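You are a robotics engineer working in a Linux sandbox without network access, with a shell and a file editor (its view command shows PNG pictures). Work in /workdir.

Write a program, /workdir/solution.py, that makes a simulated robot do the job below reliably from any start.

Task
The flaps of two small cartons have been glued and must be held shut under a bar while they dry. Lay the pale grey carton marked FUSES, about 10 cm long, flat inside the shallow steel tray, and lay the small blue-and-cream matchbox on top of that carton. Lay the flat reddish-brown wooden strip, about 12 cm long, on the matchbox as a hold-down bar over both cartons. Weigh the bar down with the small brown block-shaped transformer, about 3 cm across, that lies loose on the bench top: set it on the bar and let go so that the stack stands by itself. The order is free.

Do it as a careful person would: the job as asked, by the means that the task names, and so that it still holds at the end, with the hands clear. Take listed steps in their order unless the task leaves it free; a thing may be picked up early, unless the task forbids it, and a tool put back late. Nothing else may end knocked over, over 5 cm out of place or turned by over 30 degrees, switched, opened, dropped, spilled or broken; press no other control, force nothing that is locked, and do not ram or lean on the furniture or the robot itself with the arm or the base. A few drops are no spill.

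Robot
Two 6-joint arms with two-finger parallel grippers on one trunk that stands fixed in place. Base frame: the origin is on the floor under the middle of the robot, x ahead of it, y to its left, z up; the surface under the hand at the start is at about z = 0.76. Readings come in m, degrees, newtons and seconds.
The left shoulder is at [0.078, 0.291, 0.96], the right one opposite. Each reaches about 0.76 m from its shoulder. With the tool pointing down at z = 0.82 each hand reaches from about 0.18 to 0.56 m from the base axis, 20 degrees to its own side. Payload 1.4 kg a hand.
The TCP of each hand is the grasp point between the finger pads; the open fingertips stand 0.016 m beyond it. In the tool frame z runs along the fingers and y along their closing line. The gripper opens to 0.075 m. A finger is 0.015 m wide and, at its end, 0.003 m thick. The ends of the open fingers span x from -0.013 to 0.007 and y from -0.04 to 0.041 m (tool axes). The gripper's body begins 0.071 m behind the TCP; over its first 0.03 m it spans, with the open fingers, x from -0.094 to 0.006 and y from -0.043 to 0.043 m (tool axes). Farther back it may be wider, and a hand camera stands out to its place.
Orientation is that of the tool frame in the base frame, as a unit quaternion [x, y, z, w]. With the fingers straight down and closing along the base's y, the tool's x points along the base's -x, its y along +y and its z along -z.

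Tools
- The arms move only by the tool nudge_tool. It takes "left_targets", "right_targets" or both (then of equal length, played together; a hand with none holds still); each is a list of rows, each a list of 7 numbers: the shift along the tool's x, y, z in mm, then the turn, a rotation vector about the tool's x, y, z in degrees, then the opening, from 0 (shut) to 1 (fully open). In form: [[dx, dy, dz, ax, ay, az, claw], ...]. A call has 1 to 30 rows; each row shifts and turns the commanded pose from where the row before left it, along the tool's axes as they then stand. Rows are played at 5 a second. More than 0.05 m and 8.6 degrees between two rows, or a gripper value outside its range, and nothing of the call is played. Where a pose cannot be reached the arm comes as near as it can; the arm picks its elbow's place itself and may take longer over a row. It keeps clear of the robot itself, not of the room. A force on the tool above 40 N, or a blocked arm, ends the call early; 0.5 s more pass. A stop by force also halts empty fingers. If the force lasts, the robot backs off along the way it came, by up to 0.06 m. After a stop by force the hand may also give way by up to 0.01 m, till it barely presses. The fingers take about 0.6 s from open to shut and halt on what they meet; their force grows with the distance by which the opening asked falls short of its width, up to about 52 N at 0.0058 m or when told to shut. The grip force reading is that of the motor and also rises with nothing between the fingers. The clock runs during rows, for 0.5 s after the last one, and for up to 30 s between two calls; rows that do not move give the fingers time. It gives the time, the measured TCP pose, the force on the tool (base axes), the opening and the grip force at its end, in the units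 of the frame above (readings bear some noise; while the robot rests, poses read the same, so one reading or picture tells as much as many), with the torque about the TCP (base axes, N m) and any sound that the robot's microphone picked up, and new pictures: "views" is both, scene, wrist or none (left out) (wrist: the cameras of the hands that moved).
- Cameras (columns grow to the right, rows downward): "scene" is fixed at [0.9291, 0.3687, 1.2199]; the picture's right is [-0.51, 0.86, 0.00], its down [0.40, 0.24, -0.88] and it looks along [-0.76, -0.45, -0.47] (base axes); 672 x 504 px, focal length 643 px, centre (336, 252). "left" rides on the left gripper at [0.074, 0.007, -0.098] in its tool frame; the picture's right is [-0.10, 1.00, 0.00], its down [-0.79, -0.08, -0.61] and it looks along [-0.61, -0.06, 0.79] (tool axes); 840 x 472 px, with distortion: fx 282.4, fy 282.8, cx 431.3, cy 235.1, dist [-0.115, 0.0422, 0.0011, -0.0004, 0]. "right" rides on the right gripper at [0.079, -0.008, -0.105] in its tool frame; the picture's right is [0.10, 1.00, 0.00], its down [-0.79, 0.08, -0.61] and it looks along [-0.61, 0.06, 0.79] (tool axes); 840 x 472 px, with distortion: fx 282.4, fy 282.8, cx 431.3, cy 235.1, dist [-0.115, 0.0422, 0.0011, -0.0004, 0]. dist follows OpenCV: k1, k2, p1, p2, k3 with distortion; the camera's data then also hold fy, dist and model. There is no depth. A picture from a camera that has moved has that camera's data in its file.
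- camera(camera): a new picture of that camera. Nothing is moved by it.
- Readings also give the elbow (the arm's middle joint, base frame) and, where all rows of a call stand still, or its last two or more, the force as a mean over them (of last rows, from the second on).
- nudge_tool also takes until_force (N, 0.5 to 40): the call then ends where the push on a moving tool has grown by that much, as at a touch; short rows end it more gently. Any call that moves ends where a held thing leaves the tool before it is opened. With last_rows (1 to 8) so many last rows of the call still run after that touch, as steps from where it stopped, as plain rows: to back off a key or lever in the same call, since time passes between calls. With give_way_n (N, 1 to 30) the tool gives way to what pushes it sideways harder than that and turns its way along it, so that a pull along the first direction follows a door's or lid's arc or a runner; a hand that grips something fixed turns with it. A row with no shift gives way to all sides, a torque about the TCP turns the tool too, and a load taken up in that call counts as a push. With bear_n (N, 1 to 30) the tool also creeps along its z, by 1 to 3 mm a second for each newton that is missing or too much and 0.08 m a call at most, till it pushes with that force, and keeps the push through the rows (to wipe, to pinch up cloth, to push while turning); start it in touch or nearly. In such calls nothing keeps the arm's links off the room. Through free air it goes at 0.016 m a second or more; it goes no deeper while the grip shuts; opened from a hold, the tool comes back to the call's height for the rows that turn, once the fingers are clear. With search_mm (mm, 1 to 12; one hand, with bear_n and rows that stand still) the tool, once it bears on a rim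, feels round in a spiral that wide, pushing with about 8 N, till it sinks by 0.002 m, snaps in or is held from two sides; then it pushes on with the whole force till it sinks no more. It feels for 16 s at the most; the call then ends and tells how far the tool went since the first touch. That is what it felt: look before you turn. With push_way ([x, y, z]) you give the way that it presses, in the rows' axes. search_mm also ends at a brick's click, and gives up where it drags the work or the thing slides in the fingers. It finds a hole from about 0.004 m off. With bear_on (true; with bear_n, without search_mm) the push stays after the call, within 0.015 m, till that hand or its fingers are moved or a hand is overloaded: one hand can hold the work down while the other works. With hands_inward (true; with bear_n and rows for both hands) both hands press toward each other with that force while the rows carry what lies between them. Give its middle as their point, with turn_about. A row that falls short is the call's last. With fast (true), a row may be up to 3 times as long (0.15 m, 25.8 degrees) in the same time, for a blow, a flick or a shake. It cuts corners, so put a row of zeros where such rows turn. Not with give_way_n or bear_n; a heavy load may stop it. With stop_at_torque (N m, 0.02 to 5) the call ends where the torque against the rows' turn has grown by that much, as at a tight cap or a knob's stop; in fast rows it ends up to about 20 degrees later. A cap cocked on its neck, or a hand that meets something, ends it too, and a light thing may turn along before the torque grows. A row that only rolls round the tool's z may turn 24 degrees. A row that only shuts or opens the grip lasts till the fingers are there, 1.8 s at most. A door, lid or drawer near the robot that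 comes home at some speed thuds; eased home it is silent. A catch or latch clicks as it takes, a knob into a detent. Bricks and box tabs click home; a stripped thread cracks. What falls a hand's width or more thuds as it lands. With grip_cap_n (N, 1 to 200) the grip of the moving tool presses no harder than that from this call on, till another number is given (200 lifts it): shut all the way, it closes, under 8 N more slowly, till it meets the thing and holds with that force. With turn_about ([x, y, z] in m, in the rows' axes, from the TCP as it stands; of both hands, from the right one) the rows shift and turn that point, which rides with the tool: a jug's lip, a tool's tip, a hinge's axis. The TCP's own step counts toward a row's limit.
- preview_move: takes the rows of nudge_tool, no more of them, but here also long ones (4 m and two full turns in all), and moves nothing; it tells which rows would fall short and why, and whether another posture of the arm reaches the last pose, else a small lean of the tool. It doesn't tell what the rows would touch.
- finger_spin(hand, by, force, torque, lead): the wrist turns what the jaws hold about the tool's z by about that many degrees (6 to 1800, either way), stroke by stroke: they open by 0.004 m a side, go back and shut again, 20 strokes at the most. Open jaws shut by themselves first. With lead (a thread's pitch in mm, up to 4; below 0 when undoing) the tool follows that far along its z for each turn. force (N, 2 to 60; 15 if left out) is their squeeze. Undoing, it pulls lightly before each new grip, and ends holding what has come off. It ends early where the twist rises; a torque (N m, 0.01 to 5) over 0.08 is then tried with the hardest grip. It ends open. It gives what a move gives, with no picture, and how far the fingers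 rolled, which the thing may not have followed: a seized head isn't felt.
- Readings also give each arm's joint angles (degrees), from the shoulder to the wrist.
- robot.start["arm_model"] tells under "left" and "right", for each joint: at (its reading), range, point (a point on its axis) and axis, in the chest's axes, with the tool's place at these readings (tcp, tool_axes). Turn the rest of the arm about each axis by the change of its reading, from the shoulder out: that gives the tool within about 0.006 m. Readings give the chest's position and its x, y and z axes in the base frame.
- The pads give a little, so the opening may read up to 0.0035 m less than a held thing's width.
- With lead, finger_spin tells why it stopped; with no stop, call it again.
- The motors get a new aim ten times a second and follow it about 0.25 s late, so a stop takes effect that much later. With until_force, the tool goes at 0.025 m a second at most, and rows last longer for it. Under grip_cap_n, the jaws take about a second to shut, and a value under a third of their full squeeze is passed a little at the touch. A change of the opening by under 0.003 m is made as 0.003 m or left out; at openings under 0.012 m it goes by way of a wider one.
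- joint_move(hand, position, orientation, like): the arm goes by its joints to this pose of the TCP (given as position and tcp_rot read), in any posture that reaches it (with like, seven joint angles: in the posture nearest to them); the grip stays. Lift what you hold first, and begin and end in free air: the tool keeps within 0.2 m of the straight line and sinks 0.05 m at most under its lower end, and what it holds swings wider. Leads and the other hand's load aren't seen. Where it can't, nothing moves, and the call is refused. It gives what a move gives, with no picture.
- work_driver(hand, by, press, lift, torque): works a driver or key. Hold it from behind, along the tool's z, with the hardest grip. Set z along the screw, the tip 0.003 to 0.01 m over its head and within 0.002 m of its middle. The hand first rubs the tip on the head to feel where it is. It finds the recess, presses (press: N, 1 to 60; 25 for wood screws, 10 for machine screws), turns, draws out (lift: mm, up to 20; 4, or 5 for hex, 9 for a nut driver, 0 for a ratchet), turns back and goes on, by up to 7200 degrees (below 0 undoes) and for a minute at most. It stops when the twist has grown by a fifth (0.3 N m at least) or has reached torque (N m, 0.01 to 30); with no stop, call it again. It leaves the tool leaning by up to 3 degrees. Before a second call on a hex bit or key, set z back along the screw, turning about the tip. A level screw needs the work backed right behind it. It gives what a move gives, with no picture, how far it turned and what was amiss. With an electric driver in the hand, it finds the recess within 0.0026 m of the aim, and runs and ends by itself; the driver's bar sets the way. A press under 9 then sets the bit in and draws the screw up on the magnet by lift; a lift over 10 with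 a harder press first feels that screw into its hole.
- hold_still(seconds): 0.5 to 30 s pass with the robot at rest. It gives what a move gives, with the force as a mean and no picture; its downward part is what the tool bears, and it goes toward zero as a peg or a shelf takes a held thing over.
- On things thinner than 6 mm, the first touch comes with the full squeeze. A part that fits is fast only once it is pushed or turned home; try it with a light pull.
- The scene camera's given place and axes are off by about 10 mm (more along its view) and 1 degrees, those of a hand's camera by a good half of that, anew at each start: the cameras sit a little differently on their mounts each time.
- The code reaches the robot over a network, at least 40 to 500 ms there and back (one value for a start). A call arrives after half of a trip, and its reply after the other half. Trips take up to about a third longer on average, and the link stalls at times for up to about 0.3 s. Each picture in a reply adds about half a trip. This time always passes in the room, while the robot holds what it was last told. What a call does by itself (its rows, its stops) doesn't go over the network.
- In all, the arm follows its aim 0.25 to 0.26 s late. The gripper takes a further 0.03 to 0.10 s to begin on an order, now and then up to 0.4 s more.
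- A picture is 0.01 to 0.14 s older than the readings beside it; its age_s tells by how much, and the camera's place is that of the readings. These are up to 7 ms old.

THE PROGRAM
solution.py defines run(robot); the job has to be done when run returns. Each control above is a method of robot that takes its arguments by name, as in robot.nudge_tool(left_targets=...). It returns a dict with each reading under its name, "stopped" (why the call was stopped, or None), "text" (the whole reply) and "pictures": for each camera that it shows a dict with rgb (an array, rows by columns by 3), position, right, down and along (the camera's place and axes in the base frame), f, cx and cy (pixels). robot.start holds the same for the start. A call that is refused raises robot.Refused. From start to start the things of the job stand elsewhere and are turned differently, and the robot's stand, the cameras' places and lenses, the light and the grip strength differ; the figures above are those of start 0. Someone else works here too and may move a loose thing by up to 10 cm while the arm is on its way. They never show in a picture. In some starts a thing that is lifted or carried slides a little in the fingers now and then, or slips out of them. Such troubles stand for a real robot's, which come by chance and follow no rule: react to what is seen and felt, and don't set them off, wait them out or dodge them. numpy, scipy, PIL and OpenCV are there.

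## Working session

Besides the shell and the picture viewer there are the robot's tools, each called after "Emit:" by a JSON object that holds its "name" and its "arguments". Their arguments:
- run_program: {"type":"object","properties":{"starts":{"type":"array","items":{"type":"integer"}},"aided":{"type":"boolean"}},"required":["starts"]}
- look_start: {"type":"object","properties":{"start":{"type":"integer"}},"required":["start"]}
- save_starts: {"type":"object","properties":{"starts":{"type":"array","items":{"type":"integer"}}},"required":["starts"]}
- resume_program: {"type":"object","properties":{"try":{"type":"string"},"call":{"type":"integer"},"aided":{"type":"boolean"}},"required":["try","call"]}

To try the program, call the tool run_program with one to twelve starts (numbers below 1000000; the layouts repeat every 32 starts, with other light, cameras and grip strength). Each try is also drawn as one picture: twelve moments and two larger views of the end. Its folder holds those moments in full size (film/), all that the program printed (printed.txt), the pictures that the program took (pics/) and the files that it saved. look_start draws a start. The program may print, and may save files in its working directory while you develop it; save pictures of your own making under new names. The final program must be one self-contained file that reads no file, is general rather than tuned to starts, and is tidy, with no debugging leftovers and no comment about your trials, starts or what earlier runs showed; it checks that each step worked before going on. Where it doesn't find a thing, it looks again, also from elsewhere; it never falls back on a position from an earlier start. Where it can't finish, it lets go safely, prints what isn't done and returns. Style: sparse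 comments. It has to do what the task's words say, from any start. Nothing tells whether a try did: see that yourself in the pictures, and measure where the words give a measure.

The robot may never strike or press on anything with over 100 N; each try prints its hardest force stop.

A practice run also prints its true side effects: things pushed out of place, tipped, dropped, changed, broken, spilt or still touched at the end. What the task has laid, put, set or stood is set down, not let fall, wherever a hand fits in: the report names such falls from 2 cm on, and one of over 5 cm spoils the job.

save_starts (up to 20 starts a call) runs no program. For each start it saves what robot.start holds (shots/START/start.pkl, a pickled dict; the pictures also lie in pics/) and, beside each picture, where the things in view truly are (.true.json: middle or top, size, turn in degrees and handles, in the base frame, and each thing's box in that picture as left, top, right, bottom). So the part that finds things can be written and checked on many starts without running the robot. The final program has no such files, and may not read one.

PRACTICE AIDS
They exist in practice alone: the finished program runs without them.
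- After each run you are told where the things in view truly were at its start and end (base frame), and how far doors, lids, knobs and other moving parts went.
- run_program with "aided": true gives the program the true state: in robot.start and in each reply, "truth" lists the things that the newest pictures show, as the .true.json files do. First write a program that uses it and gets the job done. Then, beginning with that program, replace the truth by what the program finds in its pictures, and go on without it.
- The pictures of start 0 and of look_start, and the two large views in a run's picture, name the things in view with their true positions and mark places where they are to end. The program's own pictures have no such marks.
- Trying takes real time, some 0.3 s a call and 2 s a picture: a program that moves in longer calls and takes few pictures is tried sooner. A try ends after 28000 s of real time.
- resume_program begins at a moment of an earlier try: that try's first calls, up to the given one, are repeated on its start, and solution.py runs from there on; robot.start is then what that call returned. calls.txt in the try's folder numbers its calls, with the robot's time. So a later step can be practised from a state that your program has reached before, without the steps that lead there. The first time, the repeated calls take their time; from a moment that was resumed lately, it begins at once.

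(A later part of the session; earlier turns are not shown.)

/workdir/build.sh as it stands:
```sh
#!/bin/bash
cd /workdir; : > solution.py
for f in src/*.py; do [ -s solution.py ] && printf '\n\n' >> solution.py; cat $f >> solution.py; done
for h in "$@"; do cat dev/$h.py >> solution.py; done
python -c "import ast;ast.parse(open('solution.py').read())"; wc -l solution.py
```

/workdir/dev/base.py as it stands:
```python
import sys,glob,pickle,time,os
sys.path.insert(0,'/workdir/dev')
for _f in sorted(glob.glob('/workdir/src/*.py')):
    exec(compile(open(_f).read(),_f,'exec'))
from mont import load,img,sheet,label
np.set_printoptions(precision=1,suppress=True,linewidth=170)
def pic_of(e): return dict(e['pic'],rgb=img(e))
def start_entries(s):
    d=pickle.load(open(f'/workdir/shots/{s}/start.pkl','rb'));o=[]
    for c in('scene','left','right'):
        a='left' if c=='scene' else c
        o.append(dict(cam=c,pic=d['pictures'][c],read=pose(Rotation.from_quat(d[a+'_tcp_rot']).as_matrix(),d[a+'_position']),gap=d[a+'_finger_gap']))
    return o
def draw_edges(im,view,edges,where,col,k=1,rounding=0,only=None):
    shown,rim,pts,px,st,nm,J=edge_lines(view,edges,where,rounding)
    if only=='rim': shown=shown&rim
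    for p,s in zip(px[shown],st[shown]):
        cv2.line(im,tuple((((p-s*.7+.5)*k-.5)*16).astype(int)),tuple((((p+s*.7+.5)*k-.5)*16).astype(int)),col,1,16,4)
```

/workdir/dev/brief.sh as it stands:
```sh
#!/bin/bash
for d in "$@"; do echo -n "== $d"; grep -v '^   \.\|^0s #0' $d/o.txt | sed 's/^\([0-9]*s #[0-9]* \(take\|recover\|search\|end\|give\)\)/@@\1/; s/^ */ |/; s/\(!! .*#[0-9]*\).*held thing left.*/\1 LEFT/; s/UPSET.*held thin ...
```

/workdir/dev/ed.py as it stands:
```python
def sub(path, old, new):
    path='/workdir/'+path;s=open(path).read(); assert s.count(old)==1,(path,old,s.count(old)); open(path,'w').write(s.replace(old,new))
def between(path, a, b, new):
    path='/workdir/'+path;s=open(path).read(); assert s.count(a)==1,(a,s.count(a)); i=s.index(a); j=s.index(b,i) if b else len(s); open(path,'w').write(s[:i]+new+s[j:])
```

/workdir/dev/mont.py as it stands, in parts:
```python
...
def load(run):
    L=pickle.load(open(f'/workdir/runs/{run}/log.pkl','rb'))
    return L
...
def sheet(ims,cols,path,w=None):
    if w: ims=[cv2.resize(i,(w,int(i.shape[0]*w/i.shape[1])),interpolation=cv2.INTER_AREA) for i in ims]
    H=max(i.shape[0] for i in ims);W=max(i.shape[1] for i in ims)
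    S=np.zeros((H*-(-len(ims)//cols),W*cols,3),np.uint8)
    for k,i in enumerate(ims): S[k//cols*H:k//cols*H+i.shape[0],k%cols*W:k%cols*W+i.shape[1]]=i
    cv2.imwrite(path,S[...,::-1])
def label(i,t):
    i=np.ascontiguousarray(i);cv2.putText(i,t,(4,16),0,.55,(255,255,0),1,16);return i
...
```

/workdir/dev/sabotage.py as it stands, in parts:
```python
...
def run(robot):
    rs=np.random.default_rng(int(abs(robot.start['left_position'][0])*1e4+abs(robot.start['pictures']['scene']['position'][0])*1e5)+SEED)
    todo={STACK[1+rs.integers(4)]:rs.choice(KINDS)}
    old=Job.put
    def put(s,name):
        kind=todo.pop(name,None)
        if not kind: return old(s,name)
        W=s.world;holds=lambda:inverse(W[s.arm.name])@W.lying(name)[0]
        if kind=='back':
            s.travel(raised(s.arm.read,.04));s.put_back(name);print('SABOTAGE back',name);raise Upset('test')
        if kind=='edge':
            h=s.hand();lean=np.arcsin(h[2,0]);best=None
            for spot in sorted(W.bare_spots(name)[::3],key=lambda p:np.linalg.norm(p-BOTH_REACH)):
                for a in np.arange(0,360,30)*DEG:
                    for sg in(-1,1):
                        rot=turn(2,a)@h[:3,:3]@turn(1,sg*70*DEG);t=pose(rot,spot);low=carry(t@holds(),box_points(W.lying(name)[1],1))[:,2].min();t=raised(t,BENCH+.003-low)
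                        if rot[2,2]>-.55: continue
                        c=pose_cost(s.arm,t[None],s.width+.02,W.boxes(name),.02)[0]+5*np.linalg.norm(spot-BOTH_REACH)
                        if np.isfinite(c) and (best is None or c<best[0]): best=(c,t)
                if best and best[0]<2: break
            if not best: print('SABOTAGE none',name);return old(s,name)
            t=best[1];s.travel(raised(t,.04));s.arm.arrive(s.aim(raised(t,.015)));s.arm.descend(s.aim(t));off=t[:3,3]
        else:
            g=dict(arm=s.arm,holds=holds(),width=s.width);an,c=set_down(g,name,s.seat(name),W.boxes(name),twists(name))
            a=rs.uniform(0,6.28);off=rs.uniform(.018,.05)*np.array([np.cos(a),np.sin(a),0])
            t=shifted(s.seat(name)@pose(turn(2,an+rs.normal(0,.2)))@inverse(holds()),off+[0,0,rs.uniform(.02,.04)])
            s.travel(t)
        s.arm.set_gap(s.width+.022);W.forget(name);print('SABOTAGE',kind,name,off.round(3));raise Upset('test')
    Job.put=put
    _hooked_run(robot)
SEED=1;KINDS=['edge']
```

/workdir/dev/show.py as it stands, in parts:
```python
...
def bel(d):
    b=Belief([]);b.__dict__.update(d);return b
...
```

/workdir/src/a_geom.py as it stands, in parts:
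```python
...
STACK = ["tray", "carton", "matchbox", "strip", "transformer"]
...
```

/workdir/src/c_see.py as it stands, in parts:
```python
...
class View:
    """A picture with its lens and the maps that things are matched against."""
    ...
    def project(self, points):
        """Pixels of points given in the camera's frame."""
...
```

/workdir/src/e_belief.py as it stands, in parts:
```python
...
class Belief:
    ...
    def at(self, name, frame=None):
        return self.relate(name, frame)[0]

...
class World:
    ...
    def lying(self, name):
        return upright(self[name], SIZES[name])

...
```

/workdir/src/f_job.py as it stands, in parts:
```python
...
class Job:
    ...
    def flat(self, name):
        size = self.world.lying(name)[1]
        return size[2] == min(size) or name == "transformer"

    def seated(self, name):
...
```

Emit:
{"name": "run_program", "arguments": {"starts": [106,109,115,128,129,130,131,132], "aided": true}}

```text
start 106: the program ran to its end; ended at 412 s after 250 calls; force stops 0; side effects: none; picture: runs/023_start106/film.png
truly, at the start (base frame, m): fuse box middle [0.38, -0.17, 0.775], turned -158.0 degrees; parts tray middle [0.571, -0.037, 0.77], turned -14.0 degrees; matchbox middle [0.371, -0.023, 0.767], turned -120.0 degrees; wooden offcut middle [0.5, 0.105, 0.766], turned -126.0 degrees; small transformer middle [0.629, 0.064, 0.769], turned 45.0 degrees; AA battery middle [0.556, -0.221, 0.767], turned 130.0 degrees; AA battery middle [0.577, -0.2, 0.767], turned 138.0 degrees; dusting brush middle [0.606, -0.371, 0.766], turned 115.0 degrees
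truly, at the end (base frame, m): fuse box middle [0.572, -0.035, 0.779], turned -104.0 degrees; parts tray middle [0.571, -0.037, 0.77], turned -14.0 degrees; matchbox middle [0.571, -0.036, 0.801], turned -118.0 degrees; wooden offcut middle [0.569, -0.035, 0.814], turned 166.0 degrees; small transformer middle [0.569, -0.035, 0.829], turned 76.0 degrees
truly, parts that move: sprung battery contact slides from 0 (shut) to 4 (open) mm: -0 at the start, -0 to -0 on the way, -0 at the end; black test button slides from 0 (shut) to 1 (open) mm: -0 at the start, -0 to -0 on the way, -0 at the end; tester switch turns from -10 (shut) to 10 (open) degrees: -10 at the start, -10 to -10 on the way, -10 at the end
Trying again: the left arm stopped: stopped in row 6 (left hand): the held thing left the tool; the commanded pose is now the measured one
Done: the carton, matchbox, strip and transformer stand stacked in the tray.

start 109: the program ran to its end; ended at 380 s after 258 calls; force stops 0; side effects: none; picture: runs/023_start109/film.png
truly, at the start (base frame, m): fuse box middle [0.34, -0.189, 0.775], turned 21.0 degrees; parts tray middle [0.585, -0.092, 0.77], turned -48.0 degrees; matchbox middle [0.226, -0.129, 0.767], turned -10.0 degrees; wooden offcut middle [0.375, -0.027, 0.766], turned -125.0 degrees; small transformer middle [0.594, 0.028, 0.769], turned 45.0 degrees; AA battery middle [0.521, -0.256, 0.767], turned 130.0 degrees; AA battery middle [0.542, -0.235, 0.767], turned 138.0 degrees; sprung battery contact middle [0.649, -0.213, 0.785], slid to -0.0 (shut 0.0, open 0.004); dusting brush middle [0.57, -0.406, 0.766], turned 115.0 degrees; black test button middle [0.636, -0.279, 0.78], slid to -0.0 (shut 0.0, open 0.001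); battery checker middle [0.643, -0.248, 0.775], turned -143.0 degrees
truly, at the end (base frame, m): fuse box middle [0.585, -0.09, 0.779], turned 41.0 degrees; parts tray middle [0.585, -0.092, 0.77], turned -48.0 degrees; matchbox middle [0.584, -0.09, 0.801], turned -94.0 degrees; wooden offcut middle [0.583, -0.089, 0.814], turned 161.0 degrees; small transformer middle [0.584, -0.088, 0.829], turned 70.0 degrees
truly, parts that move: sprung battery contact slides from 0 (shut) to 4 (open) mm: -0 at the start, -0 to -0 on the way, -0 at the end; black test button slides from 0 (shut) to 1 (open) mm: -0 at the start, -0 to -0 on the way, -0 at the end; tester switch turns from -10 (shut) to 10 (open) degrees: -10 at the start, -10 to -10 on the way, -10 at the end
Trying again: the carton is not where it was
Trying again: the left arm stopped: stopped in row 5 (left hand): the held thing left the tool; the commanded pose is now the measured one
Done: the carton, matchbox, strip and transformer stand stacked in the tray.

start 115: the program ran to its end; ended at 482 s after 291 calls; force stops 0; side effects: relay tipped; picture: runs/023_start115/film.png
truly, at the start (base frame, m): fuse box middle [0.467, -0.193, 0.775], turned -94.0 degrees; parts tray middle [0.583, -0.028, 0.77], turned 60.0 degrees; matchbox middle [0.419, -0.083, 0.767], turned 166.0 degrees; wooden offcut middle [0.535, 0.118, 0.766], turned 10.0 degrees; small transformer middle [0.665, 0.099, 0.769], turned 45.0 degrees; opened television middle [0.529, -0.611, 0.926], turned 78.0 degrees; anode lead middle [0.564, -0.522, 0.897]; yoke harness middle [0.553, -0.577, 0.867]; inner mains lead middle [0.443, -0.677, 0.775]; TV main board middle [0.608, -0.528, 0.807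], turned 78.0 degrees; neck board harness middle [0.63, -0.62, 0.874]
truly, at the end (base frame, m): fuse box middle [0.585, -0.027, 0.779], turned -30.0 degrees; parts tray middle [0.583, -0.028, 0.77], turned 60.0 degrees; matchbox middle [0.583, -0.027, 0.801], turned 150.0 degrees; wooden offcut middle [0.581, -0.028, 0.814], turned 60.0 degrees; small transformer middle [0.581, -0.028, 0.838], turned -119.0 degrees
truly, parts that move: sprung battery contact slides from 0 (shut) to 4 (open) mm: -0 at the start, -0 to -0 on the way, -0 at the end; black test button slides from 0 (shut) to 1 (open) mm: -0 at the start, -0 to -0 on the way, -0 at the end; tester switch turns from -10 (shut) to 10 (open) degrees: -10 at the start, -10 to -10 on the way, -10 at the end
Trying again: the right arm stopped: stopped in row 6 (right hand): the held thing left the tool; the commanded pose is now the measured one
Trying again: things have moved since the step was planned
SABOTAGE edge transformer [ 0.4 -0.   0.8]
Trying again: test
Done: the carton, matchbox, strip and transformer stand stacked in the tray.

start 128: the program ran to its end; ended at 375 s after 247 calls; force stops 0; side effects: none; picture: runs/023_start128/film.png
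truly, at the start (base frame, m): fuse box middle [0.325, -0.151, 0.775], turned 130.0 degrees; parts tray middle [0.483, 0.008, 0.77], turned -135.0 degrees; matchbox middle [0.221, -0.064, 0.767], turned 42.0 degrees; wooden offcut middle [0.446, 0.15, 0.766], turned -88.0 degrees; small transformer middle [0.559, 0.134, 0.769], turned 45.0 degrees; AA battery middle [0.486, -0.15, 0.767], turned 130.0 degrees; AA battery middle [0.507, -0.129, 0.767], turned 138.0 degrees; dusting brush middle [0.535, -0.3, 0.766], turned 115.0 degrees; black test button middle [0.601, -0.173, 0.78], slid to -0.0 (shut 0.0, open 0.001); sprung battery contact middle [0.614, -0.107, 0.785], slid to -0.0 (shut 0.0, open 0.004); battery checker middle [0.608, -0.142, 0.775], turned -143.0 degrees; anode lead middle [0.458, -0.486, 0.897]
truly, at the end (base frame, m): fuse box middle [0.484, 0.008, 0.779], turned -46.0 degrees; parts tray middle [0.483, 0.008, 0.77], turned -135.0 degrees; matchbox middle [0.486, 0.009, 0.801], turned 150.0 degrees; wooden offcut middle [0.487, 0.014, 0.814], turned -136.0 degrees; small transformer middle [0.487, 0.015, 0.829], turned 44.0 degrees
truly, parts that move: black test button slides from 0 (shut) to 1 (open) mm: -0 at the start, -0 to -0 on the way, -0 at the end; sprung battery contact slides from 0 (shut) to 4 (open) mm: -0 at the start, -0 to -0 on the way, -0 at the end; tester switch turns from -10 (shut) to 10 (open) degrees: -10 at the start, -10 to -10 on the way, -10 at the end
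SABOTAGE edge carton [ 0.3 -0.   0.8]
Trying again: test
Done: the carton, matchbox, strip and transformer stand stacked in the tray.

start 129: the program ran to its end; ended at 490 s after 292 calls; force stops 0; side effects: none; picture: runs/023_start129/film.png
truly, at the start (base frame, m): fuse box middle [0.417, -0.192, 0.775], turned 145.0 degrees; parts tray middle [0.572, -0.053, 0.77], turned -29.0 degrees; matchbox middle [0.313, -0.069, 0.767], turned -166.0 degrees; wooden offcut middle [0.397, -0.005, 0.766], turned 47.0 degrees; small transformer middle [0.629, 0.064, 0.769], turned 45.0 degrees; AA battery middle [0.556, -0.221, 0.767], turned 130.0 degrees; AA battery middle [0.577, -0.2, 0.767], turned 138.0 degrees; dusting brush middle [0.606, -0.371, 0.766], turned 115.0 degrees; battery checker middle [0.679, -0.212, 0.775], turned -143.0 degrees; opened television middle [0.493, -0.647, 0.926], turned 78.0 degrees
truly, at the end (base frame, m): fuse box middle [0.571, -0.051, 0.779], turned -118.0 degrees; parts tray middle [0.571, -0.054, 0.77], turned -29.0 degrees; matchbox middle [0.57, -0.053, 0.801], turned 61.0 degrees; wooden offcut middle [0.568, -0.052, 0.814], turned -29.0 degrees; small transformer middle [0.567, -0.052, 0.829], turned 62.0 degrees
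truly, parts that move: black test button slides from 0 (shut) to 1 (open) mm: -0 at the start, -0 to -0 on the way, -0 at the end; sprung battery contact slides from 0 (shut) to 4 (open) mm: -0 at the start, -0 to -0 on the way, -0 at the end; tester switch turns from -10 (shut) to 10 (open) degrees: -10 at the start, -10 to -10 on the way, -10 at the end; mains switch turns from -10 (shut) to 10 (open) degrees: 10 at the start, 10 to 10 on the way, 10 at the end
SABOTAGE edge carton [ 0.3 -0.2  0.8]
Trying again: test
Trying again: the left arm stopped: stopped in row 7 (left hand): the held thing left the tool; the commanded pose is now the measured one
Done: the carton, matchbox, strip and transformer stand stacked in the tray.

start 130: the program ran to its end; ended at 387 s after 239 calls; force stops 0; side effects: none; picture: runs/023_start130/film.png
truly, at the start (base frame, m): fuse box middle [0.287, -0.076, 0.775], turned 49.0 degrees; parts tray middle [0.425, 0.064, 0.77], turned 26.0 degrees; matchbox middle [0.361, -0.036, 0.767], turned -147.0 degrees; wooden offcut middle [0.534, 0.187, 0.766], turned -42.0 degrees; small transformer middle [0.594, 0.099, 0.769], turned 45.0 degrees; AA battery middle [0.521, -0.186, 0.767], turned 130.0 degrees; AA battery middle [0.542, -0.164, 0.767], turned 138.0 degrees; dusting brush middle [0.57, -0.335, 0.766], turned 115.0 degrees; sprung battery contact middle [0.649, -0.143, 0.785], slid to -0.0 (shut 0.0, open 0.004); battery checker middle [0.643, -0.177, 0.775], turned -143.0 degrees
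truly, at the end (base frame, m): fuse box middle [0.427, 0.065, 0.779], turned 115.0 degrees; parts tray middle [0.425, 0.064, 0.77], turned 26.0 degrees; matchbox middle [0.427, 0.066, 0.801], turned 115.0 degrees; wooden offcut middle [0.427, 0.064, 0.814], turned -154.0 degrees; small transformer middle [0.428, 0.064, 0.829], turned 115.0 degrees
truly, parts that move: sprung battery contact slides from 0 (shut) to 4 (open) mm: -0 at the start, -0 to -0 on the way, -0 at the end; black test button slides from 0 (shut) to 1 (open) mm: -0 at the start, -0 to -0 on the way, -0 at the end; tester switch turns from -10 (shut) to 10 (open) degrees: -10 at the start, -10 to -10 on the way, -10 at the end
SABOTAGE edge strip [ 0.5 -0.1  0.8]
Trying again: test
Done: the carton, matchbox, strip and transformer stand stacked in the tray.

start 131: the program ran to its end; ended at 549 s after 295 calls; force stops 0; side effects: none; picture: runs/023_start131/film.png
truly, at the start (base frame, m): fuse box middle [0.275, -0.211, 0.775], turned -101.0 degrees; parts tray middle [0.444, -0.017, 0.77], turned 99.0 degrees; matchbox middle [0.317, 0.031, 0.767], turned -143.0 degrees; wooden offcut middle [0.451, 0.164, 0.766], turned -44.0 degrees; small transformer middle [0.559, 0.134, 0.769], turned 45.0 degrees; AA battery middle [0.486, -0.15, 0.767], turned 130.0 degrees; AA battery middle [0.507, -0.129, 0.767], turned 138.0 degrees; dusting brush middle [0.535, -0.3, 0.766], turned 115.0 degrees; sprung battery contact middle [0.614, -0.107, 0.785], slid to -0.0 (shut 0.0, open 0.004); black test button middle [0.601, -0.173, 0.78], slid to -0.0 (shut 0.0, open 0.001); battery checker middle [0.608, -0.141, 0.775], turned -143.0 degrees; anode lead middle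 [0.458, -0.486, 0.897]
truly, at the end (base frame, m): fuse box middle [0.441, -0.017, 0.779], turned -170.0 degrees; parts tray middle [0.443, -0.017, 0.77], turned 99.0 degrees; matchbox middle [0.44, -0.017, 0.801], turned -170.0 degrees; wooden offcut middle [0.439, -0.017, 0.814], turned 100.0 degrees; small transformer middle [0.441, -0.016, 0.829], turned 9.0 degrees
truly, parts that move: sprung battery contact slides from 0 (shut) to 4 (open) mm: -0 at the start, -0 to -0 on the way, -0 at the end; black test button slides from 0 (shut) to 1 (open) mm: -0 at the start, -0 to -0 on the way, -0 at the end; tester switch turns from -10 (shut) to 10 (open) degrees: -10 at the start, -10 to -10 on the way, -10 at the end
Trying again: things have moved since the step was planned
SABOTAGE edge strip [ 0.3 -0.   0.8]
Trying again: test
Trying again: the left arm stopped: stopped in row 6 (left hand): the held thing left the tool; the commanded pose is now the measured one
Done: the carton, matchbox, strip and transformer stand stacked in the tray.

start 132: the program ran to its end; ended at 451 s after 269 calls; force stops 0; side effects: relay tipped; picture: runs/023_start132/film.png
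truly, at the start (base frame, m): fuse box middle [0.283, -0.149, 0.775], turned 157.0 degrees; parts tray middle [0.522, -0.017, 0.77], turned 16.0 degrees; matchbox middle [0.249, -0.042, 0.767], turned 55.0 degrees; wooden offcut middle [0.399, 0.056, 0.766], turned -109.0 degrees; small transformer middle [0.594, 0.099, 0.769], turned 45.0 degrees; AA battery middle [0.521, -0.186, 0.767], turned 130.0 degrees; AA battery middle [0.542, -0.164, 0.767], turned 138.0 degrees; dusting brush middle [0.57, -0.335, 0.766], turned 115.0 degrees; sprung battery contact middle [0.649, -0.143, 0.785], slid to -0.0 (shut 0.0, open 0.004); black test button middle [0.636, -0.209, 0.78], slid to -0.0 (shut 0.0, open 0.001); battery checker middle [0.643, -0.177, 0.775], turned -143.0 degrees
truly, at the end (base frame, m): fuse box middle [0.523, -0.016, 0.779], turned 106.0 degrees; parts tray middle [0.522, -0.017, 0.77], turned 16.0 degrees; matchbox middle [0.523, -0.016, 0.801], turned -73.0 degrees; wooden offcut middle [0.522, -0.016, 0.814], turned -163.0 degrees; small transformer middle [0.521, -0.015, 0.838], turned -163.0 degrees
truly, parts that move: sprung battery contact slides from 0 (shut) to 4 (open) mm: -0 at the start, -0 to -0 on the way, -0 at the end; black test button slides from 0 (shut) to 1 (open) mm: -0 at the start, -0 to -0 on the way, -0 at the end; tester switch turns from -10 (shut) to 10 (open) degrees: -10 at the start, -10 to -10 on the way, -10 at the end
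Trying again: things have moved since the step was planned
SABOTAGE edge transformer [ 0.4 -0.   0.8]
Trying again: test
Done: the carton, matchbox, strip and transformer stand stacked in the tray.
```

```bash
cd /workdir; for s in 128 129 130 131; do dev/brief.sh runs/023_start$s | cut -c1-700; done
```

```text
== runs/023_start128
#5 take carton @2 |plan right lean -20 w 0.06 gap 0.075 cost 1.9
#10 take carton @4 |plan right lean -20 w 0.06 gap 0.075 cost 1.9 |low [-1 0 0] |#36 put carton @14 |UPSET #41 test
#41 recover  @14 |seek carton True [293 39 775] up [ 0. -0.  1.] on None best 2.44 2.44 2.43 2.43 true [293 44 775] 0
#46 take carton @16 |plan right lean -20 w 0.06 gap 0.075 cost 2.3 |low [1 0 -1] |#73 put carton @26 |low [1 1 2] rel [1 1 11] true [2 0 10] |placed True rel [0 1 9] true [1 0 9] twist -0
#101 take matchbox @36 |plan right lean 20 w 0.05 gap 0.072 cost 1.8 |low [-1 0 0] |#126 put matchbox @46 |low [1 1 2] rel [1 1 24] true [2 2 25] |placed True rel [1 2 22] true [2 1 22] twist 15
#153 take strip @56 |plan left lean 10 w 0.03 gap 0.052 cost 0.8 |low [-1 1 -1] |#175 put strip @64 |low [0 3 1] rel [0 3 14] true [1 4 16] |placed True rel [0 4 13] true [1 5 13] twist 0
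#195 take transformer @72 |plan left lean -25 w 0.026 gap 0.048 cost 2.0 |low [0 1 2] |#216 put transformer @80 |low [0 1 2] rel [0 1 17] true [0 1 17] |placed True rel [0 1 15] true [0 1 15] twist 90
#247 end
== runs/023_start129
#5 take carton @2 |plan right lean 20 w 0.06 gap 0.075 cost 1.9
#10 take carton @4 |plan right lean 20 w 0.06 gap 0.075 cost 1.9 |low [-1 -1 0] |#36 put carton @14 |UPSET #42 test
#42 recover  @14 |seek carton True [345 -130 781] up [-0.   0.2  1. ] on None best 2.40 2.40 2.40 2.39 true [341 -128 782] 13 |seek matchbox True [315 -62 767] up [-0. -0.  1.] on None best 2.09 2.05 2.02 2.01 true [312 -63 767] 0
#47 take carton @16 |plan right lean 20 w 0.06 gap 0.075 cost 1.6 |low [0 0 0] |#68 put carton @24 |low [2 3 4] rel [2 2 13] true [-1 3 12] |placed True rel [0 1 9] true [-1 3 9] twist 0
#100 take matchbox @36 |plan right lean 30 w 0.036 gap 0.058 cost 2.2 |low [0 0 0] |#126 put matchbox @46 |low [-1 -2 1] rel [-1 -2 23] true [-1 -2 23] |placed True rel [-1 -2 22] true [-1 -2 22] twist -0
#152 take strip @56 |plan left lean -40 w 0.03 gap 0.052 cost 4.2 |low [-1 0 -2] |#178 put strip @66 |low [0 1 2] rel [0 1 15] true [-1 1 15] |placed True rel [-1 2 13] true [-2 1 13] twist -0
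#208 take transformer @78 |plan left lean -45 w 0.026 gap 0.048 cost 5.3 |low [0 1 -2] |#233 put transformer @88 |!! #234 LEFT |
#234 recover  @88 |UPSET #234 the transformer slipped out |seek transformer True [590 9 769] up [0. 0. 1.] on None best 2.01 1.96 1.95 1.94 true [588 11 769] 0
#240 take transformer @90 |plan right lean -35 w 0.036 gap 0.058 cost 14.6 |low [-1 0 0] |#262 put transformer @98 |low [-1 0 0] rel [-1 0 15] true [-1 0 15] |placed True rel [-1 -1 15] true [-1 0 15] twist 0
#292 end
== runs/023_start130
#5 take carton @2 |plan left lean -5 w 0.06 gap 0.075 cost 1.4 |low [0 0 0] |#26 put carton @10 |low [0 1 2] rel [0 1 11] true [2 1 11] |placed True rel [1 1 9] true [2 1 9] twist -1
#49 take matchbox @18 |plan left lean -5 w 0.05 gap 0.072 cost 1.0 |low [1 -1 -1] |#70 put matchbox @26 |low [0 0 0] rel [0 0 22] true [0 1 23] |placed True rel [0 1 22] true [0 1 22] twist -1
#97 take strip @36 |plan left lean -15 w 0.03 gap 0.052 cost 1.2 |low [-1 1 -1] |#119 put strip @44 |UPSET #124 test
#124 recover  @44 |seek strip True [516 -50 769] up [-0.  0.  1.] on tray best 2.27 2.25 2.24 2.23 true [514 -47 766] 0
#129 take strip @46 |plan right lean -25 w 0.03 gap 0.052 cost 2.5
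#135 take strip @48 |plan right lean -20 w 0.03 gap 0.052 cost 2.3 |low [-1 -1 -1] |#156 put strip @56 |low [0 -1 1] rel [0 -1 14] true [-1 -1 15] |placed True rel [0 -1 13] true [0 -1 13] twist 1
#182 take transformer @66 |plan left lean -30 w 0.026 gap 0.048 cost 2.9 |low [-2 2 0] |#207 put transformer @76 |low [2 0 0] rel [2 0 15] true [1 0 15] |placed True rel [1 0 15] true [1 0 15] twist -1
#239 end
== runs/023_start131
#5 take carton @2 |plan right lean 15 w 0.06 gap 0.075 cost 1.1
#10 take carton @4 |plan right lean 15 w 0.06 gap 0.075 cost 1.1 |low [0 0 1] |#35 put carton @14 |low [0 1 0] rel [0 1 9] true [0 1 9] |placed True rel [-2 0 9] true [-2 0 9] twist 0
#63 take matchbox @24 |plan right lean -10 w 0.05 gap 0.072 cost 1.2 |low [-1 0 0] |#88 put matchbox @34 |low [-1 0 1] rel [-1 1 23] true [0 0 24] |placed True rel [-1 0 22] true [-1 0 22] twist -0
#114 take strip @44 |plan left lean -20 w 0.03 gap 0.052 cost 1.5 |UPSET #124 things have moved since the step was planned
#124 recover  @48
#129 take strip @50 |plan left lean -20 w 0.03 gap 0.052 cost 1.9 |low [0 0 1] |#150 put strip @58 |UPSET #155 test
#155 recover  @58 |seek strip True [296 -57 766] up [0. 0. 1.] on None best 2.23 2.21 2.21 2.18 true [296 -61 766] 0
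#160 take strip @60 |plan right lean -15 w 0.03 gap 0.052 cost 1.3 |low [0 0 -1] |#183 put strip @68 |low [0 0 1] rel [0 0 14] true [0 0 13] |placed True rel [-1 0 13] true [-1 0 13] twist -0
#209 take transformer @78 |plan left lean -25 w 0.026 gap 0.048 cost 2.0 |low [0 1 -1] |!! #233 LEFT |
#233 recover  @86 |UPSET #233 the transformer slipped out |seek transformer True [556 138 769] up [0. 0. 1.] on None best 2.11 2.10 2.10 2.10 true [554 136 769] 0
#239 take transformer @88 |plan left lean -20 w 0.026 gap 0.048 cost 1.8 |low [0 1 0] |#264 put transformer @98 |low [1 1 1] rel [1 1 16] true [2 1 17] |placed True rel [1 2 15] true [2 1 15] twist 0
#295 end
```

```bash
cd /workdir; dev/brief.sh runs/023_start115 runs/023_start132 | cut -c1-500 | grep -i "transf\|=="; cat dev/zoom.py; cat dev/t_slips.py; grep -l "transformer slipped" runs/*/o.txt | wc -l; grep -h "slipped out" runs/*/o.txt | awk '{print $5}' | sort | uniq -c; ls runs | wc -l
```

```text
== runs/023_start115
#190 take transformer @74 |plan left lean -45 w 0.026 gap 0.048 cost 6.2 |UPSET #196 things have moved since the step was planned
#201 take transformer @78 |plan left lean -40 w 0.026 gap 0.048 cost 4.3 |low [0 1 -1] |#226 put transformer @88 |UPSET #232 test
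#232 recover  @88 |seek transformer True [429 -21 778] up [-1. -0.  0.] on None best 2.03 2.03 2.03 2.02 true [429 -20 778] 90
#237 take transformer @90 |plan right lean -40 w 0.018 gap 0.040 cost 3.6 |low [-1 0 -1] |#259 put transformer @98 |low [1 1 1] rel [1 1 25] true [0 0 25] |placed True rel [0 0 24] true [0 0 24] twist -1
== runs/023_start132
#170 take transformer @64 |plan left lean -35 w 0.026 gap 0.048 cost 3.2 |UPSET #176 things have moved since the step was planned
#181 take transformer @68 |plan left lean -40 w 0.026 gap 0.048 cost 5.4 |low [-1 1 -1] |#202 put transformer @76 |UPSET #207 test
#207 recover  @76 |seek transformer True [408 -30 778] up [-1.  0.  0.] on None best 1.73 1.73 1.73 1.73 true [404 -19 778] 90
#212 take transformer @78 |plan right lean -30 w 0.018 gap 0.040 cost 2.7 |low [-1 0 0] |#238 put transformer @88 |low [-2 -1 -1] rel [-2 -1 23] true [-1 1 24] |placed True rel [-1 1 24] true [-1 1 24] twist 1
import sys;sys.path.insert(0,'/workdir/dev')
from show import *
L=load(sys.argv[1]);n=sys.argv[3];ims=[];k=5
for i in map(int,sys.argv[2].split(',')):
    e=L[i];v=View(pic_of(e));cam=e['cam']+' camera';A=bel(e['after']);B=bel(e['belief']);c=v.project(A.at(n,cam)[:3,3]).astype(int)
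    im=(255*(img(e)/255.)**.5).astype(np.uint8);im=cv2.resize(im,None,fx=k,fy=k,interpolation=cv2.INTER_CUBIC)
    for b,col in((B,(255,60,60)),(A,(0,255,0))): draw_edges(im,v,SH[n].fine,b.at(n,cam),col,k)
    ims.append(label(im[(c[1]-45)*k:(c[1]+45)*k,(c[0]-48)*k:(c[0]+48)*k].copy(),str(i)))
sheet(ims,4,'/workdir/out/a.png')
from show import *
import re
runs=sorted(os.listdir('../runs'));N=0
for run in runs:
    if not os.path.exists(f'../runs/{run}/o.txt') or not os.path.exists(f'../runs/{run}/mov.pkl') or int(run[:3])<int(sys.argv[1]): continue
    N+=1;txt=open(f'../runs/{run}/o.txt').read()
    if 'left the tool' not in txt: continue
    L=load(run);M=pickle.load(open(f'../runs/{run}/mov.pkl','rb'))
    for m in re.finditer(r'!! \d+s #(\d+) stopped in row (\d+).*left the tool',txt):
        k=int(m[1]);num=lambda e:int(e['tag'].split()[1][1:])
        b=[e for e in L if num(e)<k][-1];a=[e for e in L if num(e)>k][1];n=[x for x in STACK if b['belief']['parent'].get(x) in('left','right')]
        n=n[0] if n else b['tag'].split()[-1]
        mv=[x for x in M if x['n']>k][0]
        print(run,k,'row',m[2],n,b['tag'].split()[2],'from',b['T'][n][0][:3,3]*1e3,'hand then',mv['read'][:3,3]*1e3,'lands',a['T'][n][0][:3,3]*1e3,'tilt',a['T'][n][1])
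print(N)
6
      5 carton
     14 strip
      7 transformer
121
```

```bash
cd /workdir/dev; export OMP_NUM_THREADS=1 OPENBLAS_NUM_THREADS=1; python t_slips.py 1; cat > t_raw.py <<'EOF'
import sys;sys.path.insert(0,'/workdir/dev')
from show import *
ims=[];k=4
for spec in sys.argv[2:]:
    run,idx=spec.split(':');L=load(run)
    for i in map(int,idx.split(',')):
        e=L[i];n=sys.argv[1];v=View(pic_of(e));cam=e['cam']+' camera';A=bel(e['after'])
        if n not in A.mean: continue
        c=np.clip(v.project(A.at(n,cam)[:3,3]).astype(int),[50,50],[img(e).shape[1]-50,img(e).shape[0]-50])
        im=(255*(img(e)/255.)**.5).astype(np.uint8)[c[1]-48:c[1]+48,c[0]-48:c[0]+48];im=cv2.resize(im,None,fx=k,fy=k,interpolation=cv2.INTER_CUBIC)
        ims.append(label(im,run[-6:]+' '+str(i)))
sheet(ims,4,'/workdir/out/a.png')
EOF
python t_raw.py transformer 023_start115:80,82,84,88,90,92,94,96 023_start132:70,78,80,82
```

```text
010_start3 147 row 5 transformer take from [556. 137. 782.] hand then [512.   67.5 839.9] lands [528.  95. 769.] tilt 0
015_start6 60 row 9 carton take from [277. -62. 794.] hand then [433.4   8.3 857.8] lands [400. -17. 789.] tilt 0
016_start10 134 row 5 strip take from [500. 105. 766.] hand then [504.9  89.8 783.1] lands [493. 100. 766.] tilt 0
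016_start18 135 row 5 strip take from [518.  21. 766.] hand then [513.1  14.2 793.1] lands [509.  17. 766.] tilt 0
017_start32 207 row 5 strip take from [389. 126. 781.] hand then [431.   83.5 839.1] lands [402. 115. 766.] tilt 0
017_start32 294 row 5 transformer take from [556. 137. 772.] hand then [540.   87.1 869.5] lands [549. 139. 769.] tilt 0
017_start32 327 row 4 transformer take from [546. 139. 787.] hand then [536.7 123.2 825.3] lands [544. 144. 769.] tilt 0
018_start18 37 row 9 carton put from [ 498. -136.  831.] hand then [ 500.2 -142.8  833.9] lands [ 499. -141.  779.] tilt 0
018_start38 176 row 8 transformer take from [590. 102. 783.] hand then [488.1  65.5 878.8] lands [544. 110. 769.] tilt 180
019_start68 137 row 6 strip take from [399.  56. 766.] hand then [399.   35.6 798. ] lands [395.  51. 766.] tilt 0
020_start66 23 row 6 carton take from [287. -76. 775.] hand then [278.8 -74.6 814.6] lands [284. -73. 775.] tilt 0
021_start100 148 row 4 strip take from [394.  52. 783.] hand then [413.1  28.1 844.1] lands [390.  48. 766.] tilt 0
021_start96 135 row 6 strip take from [446. 150. 766.] hand then [441.6 149.9 800.6] lands [441. 150. 766.] tilt 0
022_start105 169 row 4 strip take from [394.  -3. 785.] hand then [415.9 -18.1 840.3] lands [398. -11. 766.] tilt 0
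022_start105 198 row 5 strip take from [398. -11. 766.] hand then [387.2 -13.4 801.4] lands [395. -14. 766.] tilt 0
022_start114 152 row 5 strip take from [518.  21. 766.] hand then [512.8  13.6 800.4] lands [509.  17. 766.] tilt 0
022_start114 177 row 5 strip take from [509.  17. 766.] hand then [503.   10.  794.3] lands [499.  14. 766.] tilt 0
023_start106 192 row 6 transformer take from [624.  67. 780.] hand then [574.2  46.3 839.7] lands [593.  55. 769.] tilt 0
023_start109 46 row 5 carton take from [ 263. -240.  787.] hand then [ 320.4 -196.1  846.6] lands [ 267. -230.  775.] tilt 0
023_start115 134 row 6 strip take from [530. 113. 773.] hand then [551.7  49.  834.6] lands [537.  81. 766.] tilt 0
023_start129 234 row 7 transformer take from [624.  66. 784.] hand then [579.1 -21.3 857.8] lands [588.  11. 769.] tilt 0
023_start131 233 row 6 transformer take from [559. 134. 769.] hand then [552.3 138.4 796.6] lands [554. 136. 769.] tilt 0
97
```

View /workdir/out/a.png

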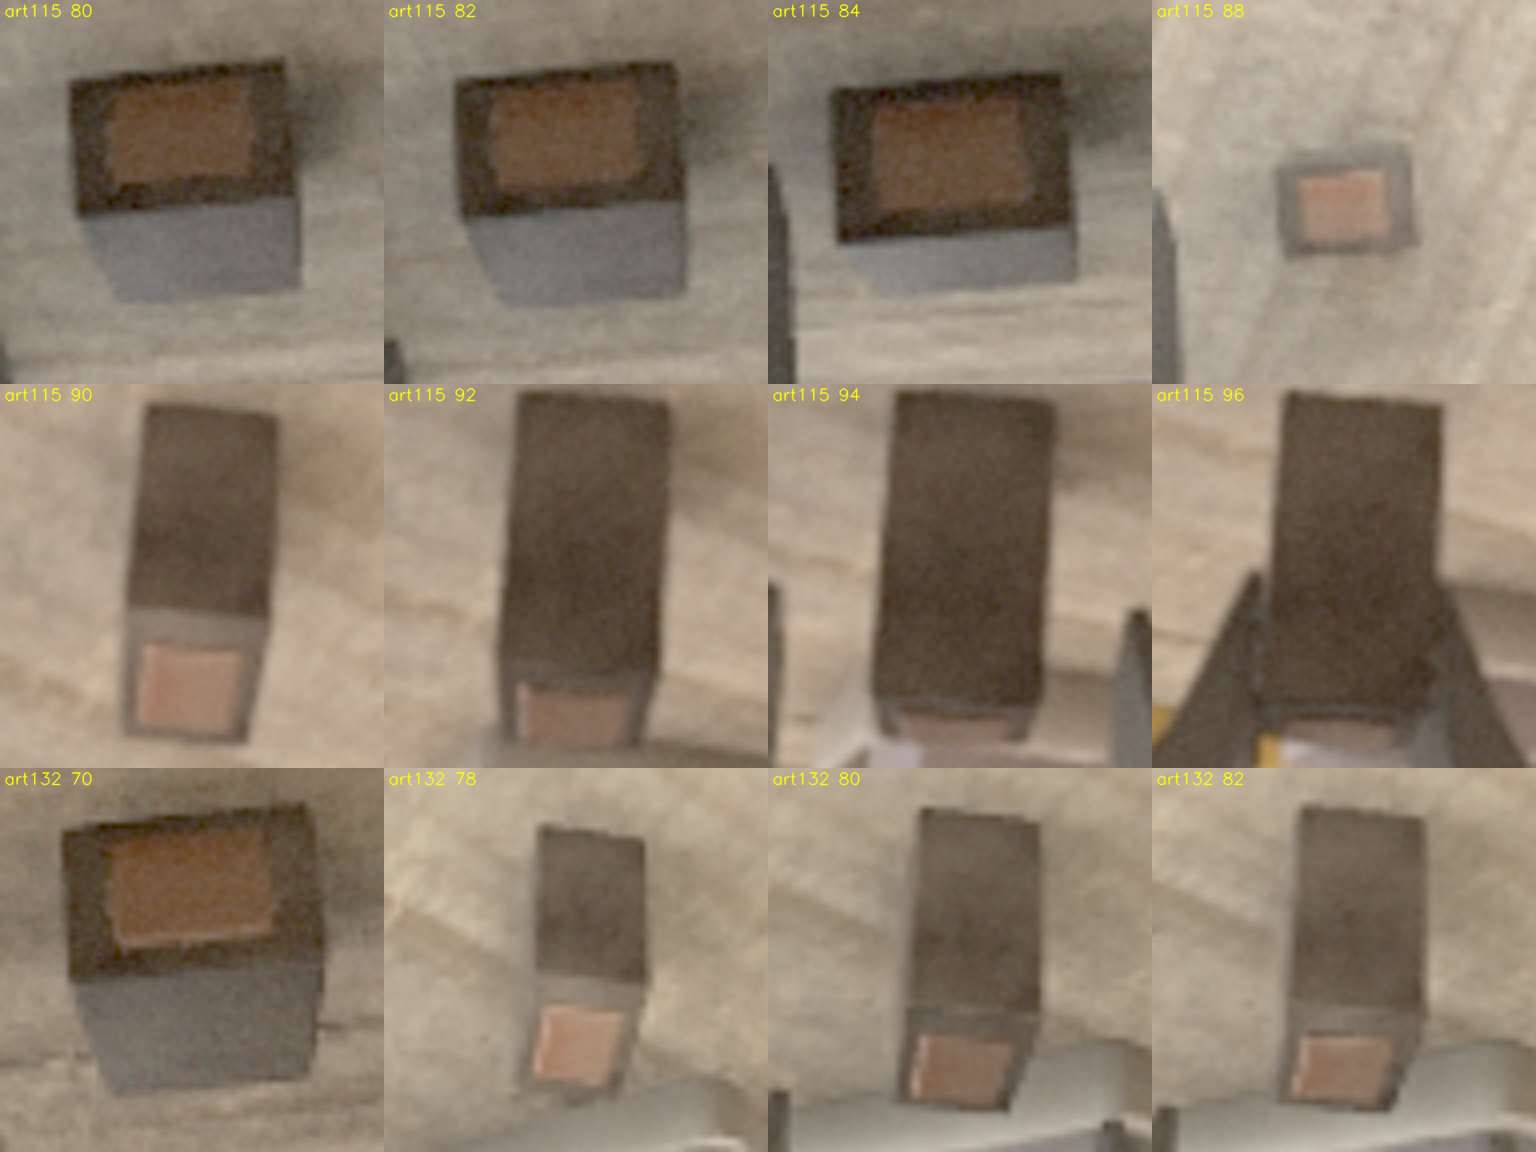

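```bash
cd /workdir/dev; PYTHONPATH=. python - <<'EOF'
from ed import *
sub('src/f_job.py','''        size = self.world.lying(name)[1]
        return size[2] == min(size) or name == "transformer"
''','''        """Whether a thing lies on its broad face; the weight will do on any if it can't be pulled over."""
        size = self.world.lying(name)[1]
        return size[2] == min(size) or name == "transformer" and self.drags[name] > 1
''')
sub('dev/sabotage.py',"todo={STACK[1+rs.integers(4)]:rs.choice(KINDS)}","todo={n:rs.choice(KINDS) for n in WHO or [STACK[1+rs.integers(4)]]}")
sub('dev/sabotage.py',"SEED=1;","WHO=['matchbox','transformer'];SEED=1;")
EOF
cd ..; ./build.sh hook sabotage
```

```text
1782 solution.py
```

Emit:
{"name": "run_program", "arguments": {"starts": [133,134,135,136,137,138], "aided": true}}

```text
start 133: the program ran to its end; ended at 578 s after 284 calls; force stops 0; side effects: relay tipped; picture: runs/024_start133/film.png
truly, at the start (base frame, m): fuse box middle [0.258, -0.132, 0.775], turned 79.0 degrees; parts tray middle [0.398, -0.074, 0.77], turned 52.0 degrees; matchbox middle [0.278, -0.015, 0.767], turned 40.0 degrees; wooden offcut middle [0.46, 0.076, 0.766], turned -166.0 degrees; small transformer middle [0.559, 0.064, 0.769], turned 45.0 degrees; AA battery middle [0.486, -0.221, 0.767], turned 130.0 degrees; AA battery middle [0.507, -0.2, 0.767], turned 138.0 degrees; dusting brush middle [0.535, -0.371, 0.766], turned 115.0 degrees; sprung battery contact middle [0.614, -0.178, 0.785], slid to -0.0 (shut 0.0, open 0.004); black test button middle [0.601, -0.244, 0.78], slid to -0.0 (shut 0.0, open 0.001); battery checker middle [0.608, -0.212, 0.775], turned -143.0 degrees; anode lead middle [0.458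, -0.557, 0.897]
truly, at the end (base frame, m): fuse box middle [0.399, -0.075, 0.779], turned 142.0 degrees; parts tray middle [0.398, -0.074, 0.77], turned 52.0 degrees; matchbox middle [0.397, -0.075, 0.801], turned 143.0 degrees; wooden offcut middle [0.397, -0.075, 0.814], turned -128.0 degrees; small transformer middle [0.396, -0.077, 0.829], turned 143.0 degrees
truly, parts that move: sprung battery contact slides from 0 (shut) to 4 (open) mm: -0 at the start, -0 to -0 on the way, -0 at the end; black test button slides from 0 (shut) to 1 (open) mm: -0 at the start, -0 to -0 on the way, -0 at the end; tester switch turns from -10 (shut) to 10 (open) degrees: -10 at the start, -10 to -10 on the way, -10 at the end
SABOTAGE none matchbox
SABOTAGE edge transformer [0.5 0.  0.8]
Trying again: test
Done: the carton, matchbox, strip and transformer stand stacked in the tray.

start 134: the program ran to its end; ended at 570 s after 296 calls; force stops 0; side effects: relay tipped; picture: runs/024_start134/film.png
truly, at the start (base frame, m): fuse box middle [0.281, -0.069, 0.775], turned 57.0 degrees; parts tray middle [0.489, 0.054, 0.77], turned -48.0 degrees; matchbox middle [0.39, -0.004, 0.767], turned 84.0 degrees; wooden offcut middle [0.486, 0.168, 0.766], turned -42.0 degrees; small transformer middle [0.594, 0.099, 0.769], turned 45.0 degrees; AA battery middle [0.521, -0.186, 0.767], turned 130.0 degrees; AA battery middle [0.542, -0.164, 0.767], turned 138.0 degrees; dusting brush middle [0.57, -0.335, 0.766], turned 115.0 degrees; battery checker middle [0.643, -0.177, 0.775], turned -143.0 degrees
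truly, at the end (base frame, m): fuse box middle [0.49, 0.054, 0.779], turned 43.0 degrees; parts tray middle [0.489, 0.054, 0.77], turned -48.0 degrees; matchbox middle [0.49, 0.055, 0.801], turned 43.0 degrees; wooden offcut middle [0.489, 0.057, 0.814], turned -47.0 degrees; small transformer middle [0.49, 0.058, 0.829], turned -137.0 degrees
truly, parts that move: sprung battery contact slides from 0 (shut) to 4 (open) mm: -0 at the start, -0 to -0 on the way, -0 at the end; black test button slides from 0 (shut) to 1 (open) mm: -0 at the start, -0 to -0 on the way, -0 at the end; tester switch turns from -10 (shut) to 10 (open) degrees: -10 at the start, -10 to -10 on the way, -10 at the end
Trying again: the left arm stopped: stopped in row 5 (left hand): the held thing left the tool; the commanded pose is now the measured one
SABOTAGE none matchbox
SABOTAGE edge transformer [ 0.4 -0.   0.8]
Trying again: test
Done: the carton, matchbox, strip and transformer stand stacked in the tray.

start 135: the program ran to its end; ended at 651 s after 348 calls; force stops 0; side effects: relay tipped; picture: runs/024_start135/film.png
truly, at the start (base frame, m): fuse box middle [0.388, -0.162, 0.775], turned -22.0 degrees; parts tray middle [0.464, -0.038, 0.77], turned 118.0 degrees; matchbox middle [0.345, 0.034, 0.767], turned 106.0 degrees; wooden offcut middle [0.497, 0.142, 0.766], turned -37.0 degrees; small transformer middle [0.594, 0.099, 0.769], turned 45.0 degrees; AA battery middle [0.521, -0.186, 0.767], turned 130.0 degrees; AA battery middle [0.542, -0.164, 0.767], turned 138.0 degrees; sprung battery contact middle [0.649, -0.143, 0.785], slid to -0.0 (shut 0.0, open 0.004); dusting brush middle [0.57, -0.335, 0.766], turned 115.0 degrees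; black test button middle [0.636, -0.209, 0.78], slid to -0.0 (shut 0.0, open 0.001); battery checker middle [0.643, -0.177, 0.775], turned -143.0 degrees
truly, at the end (base frame, m): fuse box middle [0.463, -0.037, 0.779], turned -152.0 degrees; parts tray middle [0.464, -0.038, 0.77], turned 118.0 degrees; matchbox middle [0.463, -0.038, 0.801], turned 28.0 degrees; wooden offcut middle [0.464, -0.037, 0.814], turned -62.0 degrees; small transformer middle [0.463, -0.035, 0.829], turned -151.0 degrees
truly, parts that move: sprung battery contact slides from 0 (shut) to 4 (open) mm: -0 at the start, -0 to -0 on the way, -0 at the end; black test button slides from 0 (shut) to 1 (open) mm: -0 at the start, -0 to -0 on the way, -0 at the end; tester switch turns from -10 (shut) to 10 (open) degrees: -10 at the start, -10 to -10 on the way, -10 at the end
Trying again: things have moved since the step was planned
SABOTAGE none matchbox
Trying again: the left arm stopped: stopped in row 6 (left hand): the held thing left the tool; the commanded pose is now the measured one
SABOTAGE edge transformer [ 0.4 -0.1  0.8]
Trying again: test
Done: the carton, matchbox, strip and transformer stand stacked in the tray.

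start 136: the program ran to its end; ended at 551 s after 344 calls; force stops 0; side effects: relay tipped; picture: runs/024_start136/film.png
truly, at the start (base frame, m): fuse box middle [0.424, -0.115, 0.775], turned 73.0 degrees; parts tray middle [0.598, 0.023, 0.77], turned 38.0 degrees; matchbox middle [0.303, -0.025, 0.767], turned -160.0 degrees; wooden offcut middle [0.441, 0.011, 0.766], turned -45.0 degrees; small transformer middle [0.629, 0.134, 0.769], turned 45.0 degrees; AA battery middle [0.556, -0.15, 0.767], turned 130.0 degrees; AA battery middle [0.577, -0.129, 0.767], turned 138.0 degrees; dusting brush middle [0.606, -0.3, 0.766], turned 115.0 degrees; anode lead middle [0.528, -0.486, 0.897]; opened television middle [0.493, -0.576, 0.926], turned 78.0 degrees
truly, at the end (base frame, m): fuse box middle [0.601, 0.024, 0.779], turned 128.0 degrees; parts tray middle [0.598, 0.023, 0.77], turned 38.0 degrees; matchbox middle [0.601, 0.024, 0.801], turned -51.0 degrees; wooden offcut middle [0.598, 0.023, 0.814], turned 38.0 degrees; small transformer middle [0.596, 0.024, 0.829], turned -112.0 degrees
truly, parts that move: sprung battery contact slides from 0 (shut) to 4 (open) mm: -0 at the start, -0 to -0 on the way, -0 at the end; black test button slides from 0 (shut) to 1 (open) mm: -0 at the start, -0 to -0 on the way, -0 at the end; tester switch turns from -10 (shut) to 10 (open) degrees: -10 at the start, -10 to -10 on the way, -10 at the end
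SABOTAGE edge matchbox [ 0.4 -0.1  0.8]
Trying again: test
Trying again: the carton is not where it was
SABOTAGE edge transformer [ 0.4 -0.   0.8]
Trying again: test
Done: the carton, matchbox, strip and transformer stand stacked in the tray.

start 137: the program ran to its end; ended at 525 s after 308 calls; force stops 0; side effects: relay tipped; picture: runs/024_start137/film.png
truly, at the start (base frame, m): fuse box middle [0.339, -0.152, 0.775], turned 104.0 degrees; parts tray middle [0.523, -0.074, 0.77], turned -79.0 degrees; matchbox middle [0.24, -0.11, 0.767], turned -147.0 degrees; wooden offcut middle [0.397, 0.001, 0.766], turned -142.0 degrees; small transformer middle [0.559, 0.064, 0.769], turned 45.0 degrees; AA battery middle [0.486, -0.221, 0.767], turned 130.0 degrees; AA battery middle [0.507, -0.2, 0.767], turned 138.0 degrees; dusting brush middle [0.535, -0.371, 0.766], turned 115.0 degrees; black test button middle [0.601, -0.244, 0.78], slid to -0.0 (shut 0.0, open 0.001); sprung battery contact middle [0.614, -0.178, 0.785], slid to -0.0 (shut 0.0, open 0.004); battery checker middle [0.608, -0.212, 0.775], turned -143.0 degrees; anode lead middle [0.458, -0.557, 0.897]
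truly, at the end (base frame, m): fuse box middle [0.522, -0.075, 0.779], turned 12.0 degrees; parts tray middle [0.522, -0.074, 0.77], turned -79.0 degrees; matchbox middle [0.521, -0.075, 0.801], turned -79.0 degrees; wooden offcut middle [0.519, -0.075, 0.814], turned -79.0 degrees; small transformer middle [0.515, -0.077, 0.829], turned -169.0 degrees
truly, parts that move: black test button slides from 0 (shut) to 1 (open) mm: -0 at the start, -0 to -0 on the way, -0 at the end; sprung battery contact slides from 0 (shut) to 4 (open) mm: -0 at the start, -0 to -0 on the way, -0 at the end; tester switch turns from -10 (shut) to 10 (open) degrees: -10 at the start, -10 to -10 on the way, -10 at the end
SABOTAGE edge matchbox [ 0.4 -0.1  0.8]
Trying again: test
SABOTAGE edge transformer [ 0.4 -0.   0.8]
Trying again: test
Done: the carton, matchbox, strip and transformer stand stacked in the tray.

start 138: the program ran to its end; ended at 591 s after 350 calls; force stops 0; side effects: none; picture: runs/024_start138/film.png
truly, at the start (base frame, m): fuse box middle [0.38, -0.17, 0.775], turned -158.0 degrees; parts tray middle [0.571, -0.037, 0.77], turned -14.0 degrees; matchbox middle [0.371, -0.023, 0.767], turned -120.0 degrees; wooden offcut middle [0.5, 0.105, 0.766], turned -126.0 degrees; small transformer middle [0.629, 0.064, 0.769], turned 45.0 degrees; AA battery middle [0.556, -0.221, 0.767], turned 130.0 degrees; AA battery middle [0.577, -0.2, 0.767], turned 138.0 degrees; dusting brush middle [0.606, -0.371, 0.766], turned 115.0 degrees; battery checker middle [0.679, -0.212, 0.775], turned -143.0 degrees; anode lead middle [0.528, -0.557, 0.897]
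truly, at the end (base frame, m): fuse box middle [0.577, -0.032, 0.779], turned -104.0 degrees; parts tray middle [0.571, -0.037, 0.77], turned -14.0 degrees; matchbox middle [0.576, -0.03, 0.801], turned 77.0 degrees; wooden offcut middle [0.576, -0.03, 0.814], turned 167.0 degrees; small transformer middle [0.575, -0.03, 0.829], turned 167.0 degrees
truly, parts that move: sprung battery contact slides from 0 (shut) to 4 (open) mm: -0 at the start, -0 to -0 on the way, -0 at the end; black test button slides from 0 (shut) to 1 (open) mm: -0 at the start, -0 to -0 on the way, -0 at the end
Trying again: the hand did not come down where it should
Trying again: things have moved since the step was planned
SABOTAGE edge matchbox [ 0.4 -0.   0.8]
Trying again: test
SABOTAGE edge transformer [ 0.4 -0.   0.8]
Trying again: test
Done: the carton, matchbox, strip and transformer stand stacked in the tray.
```

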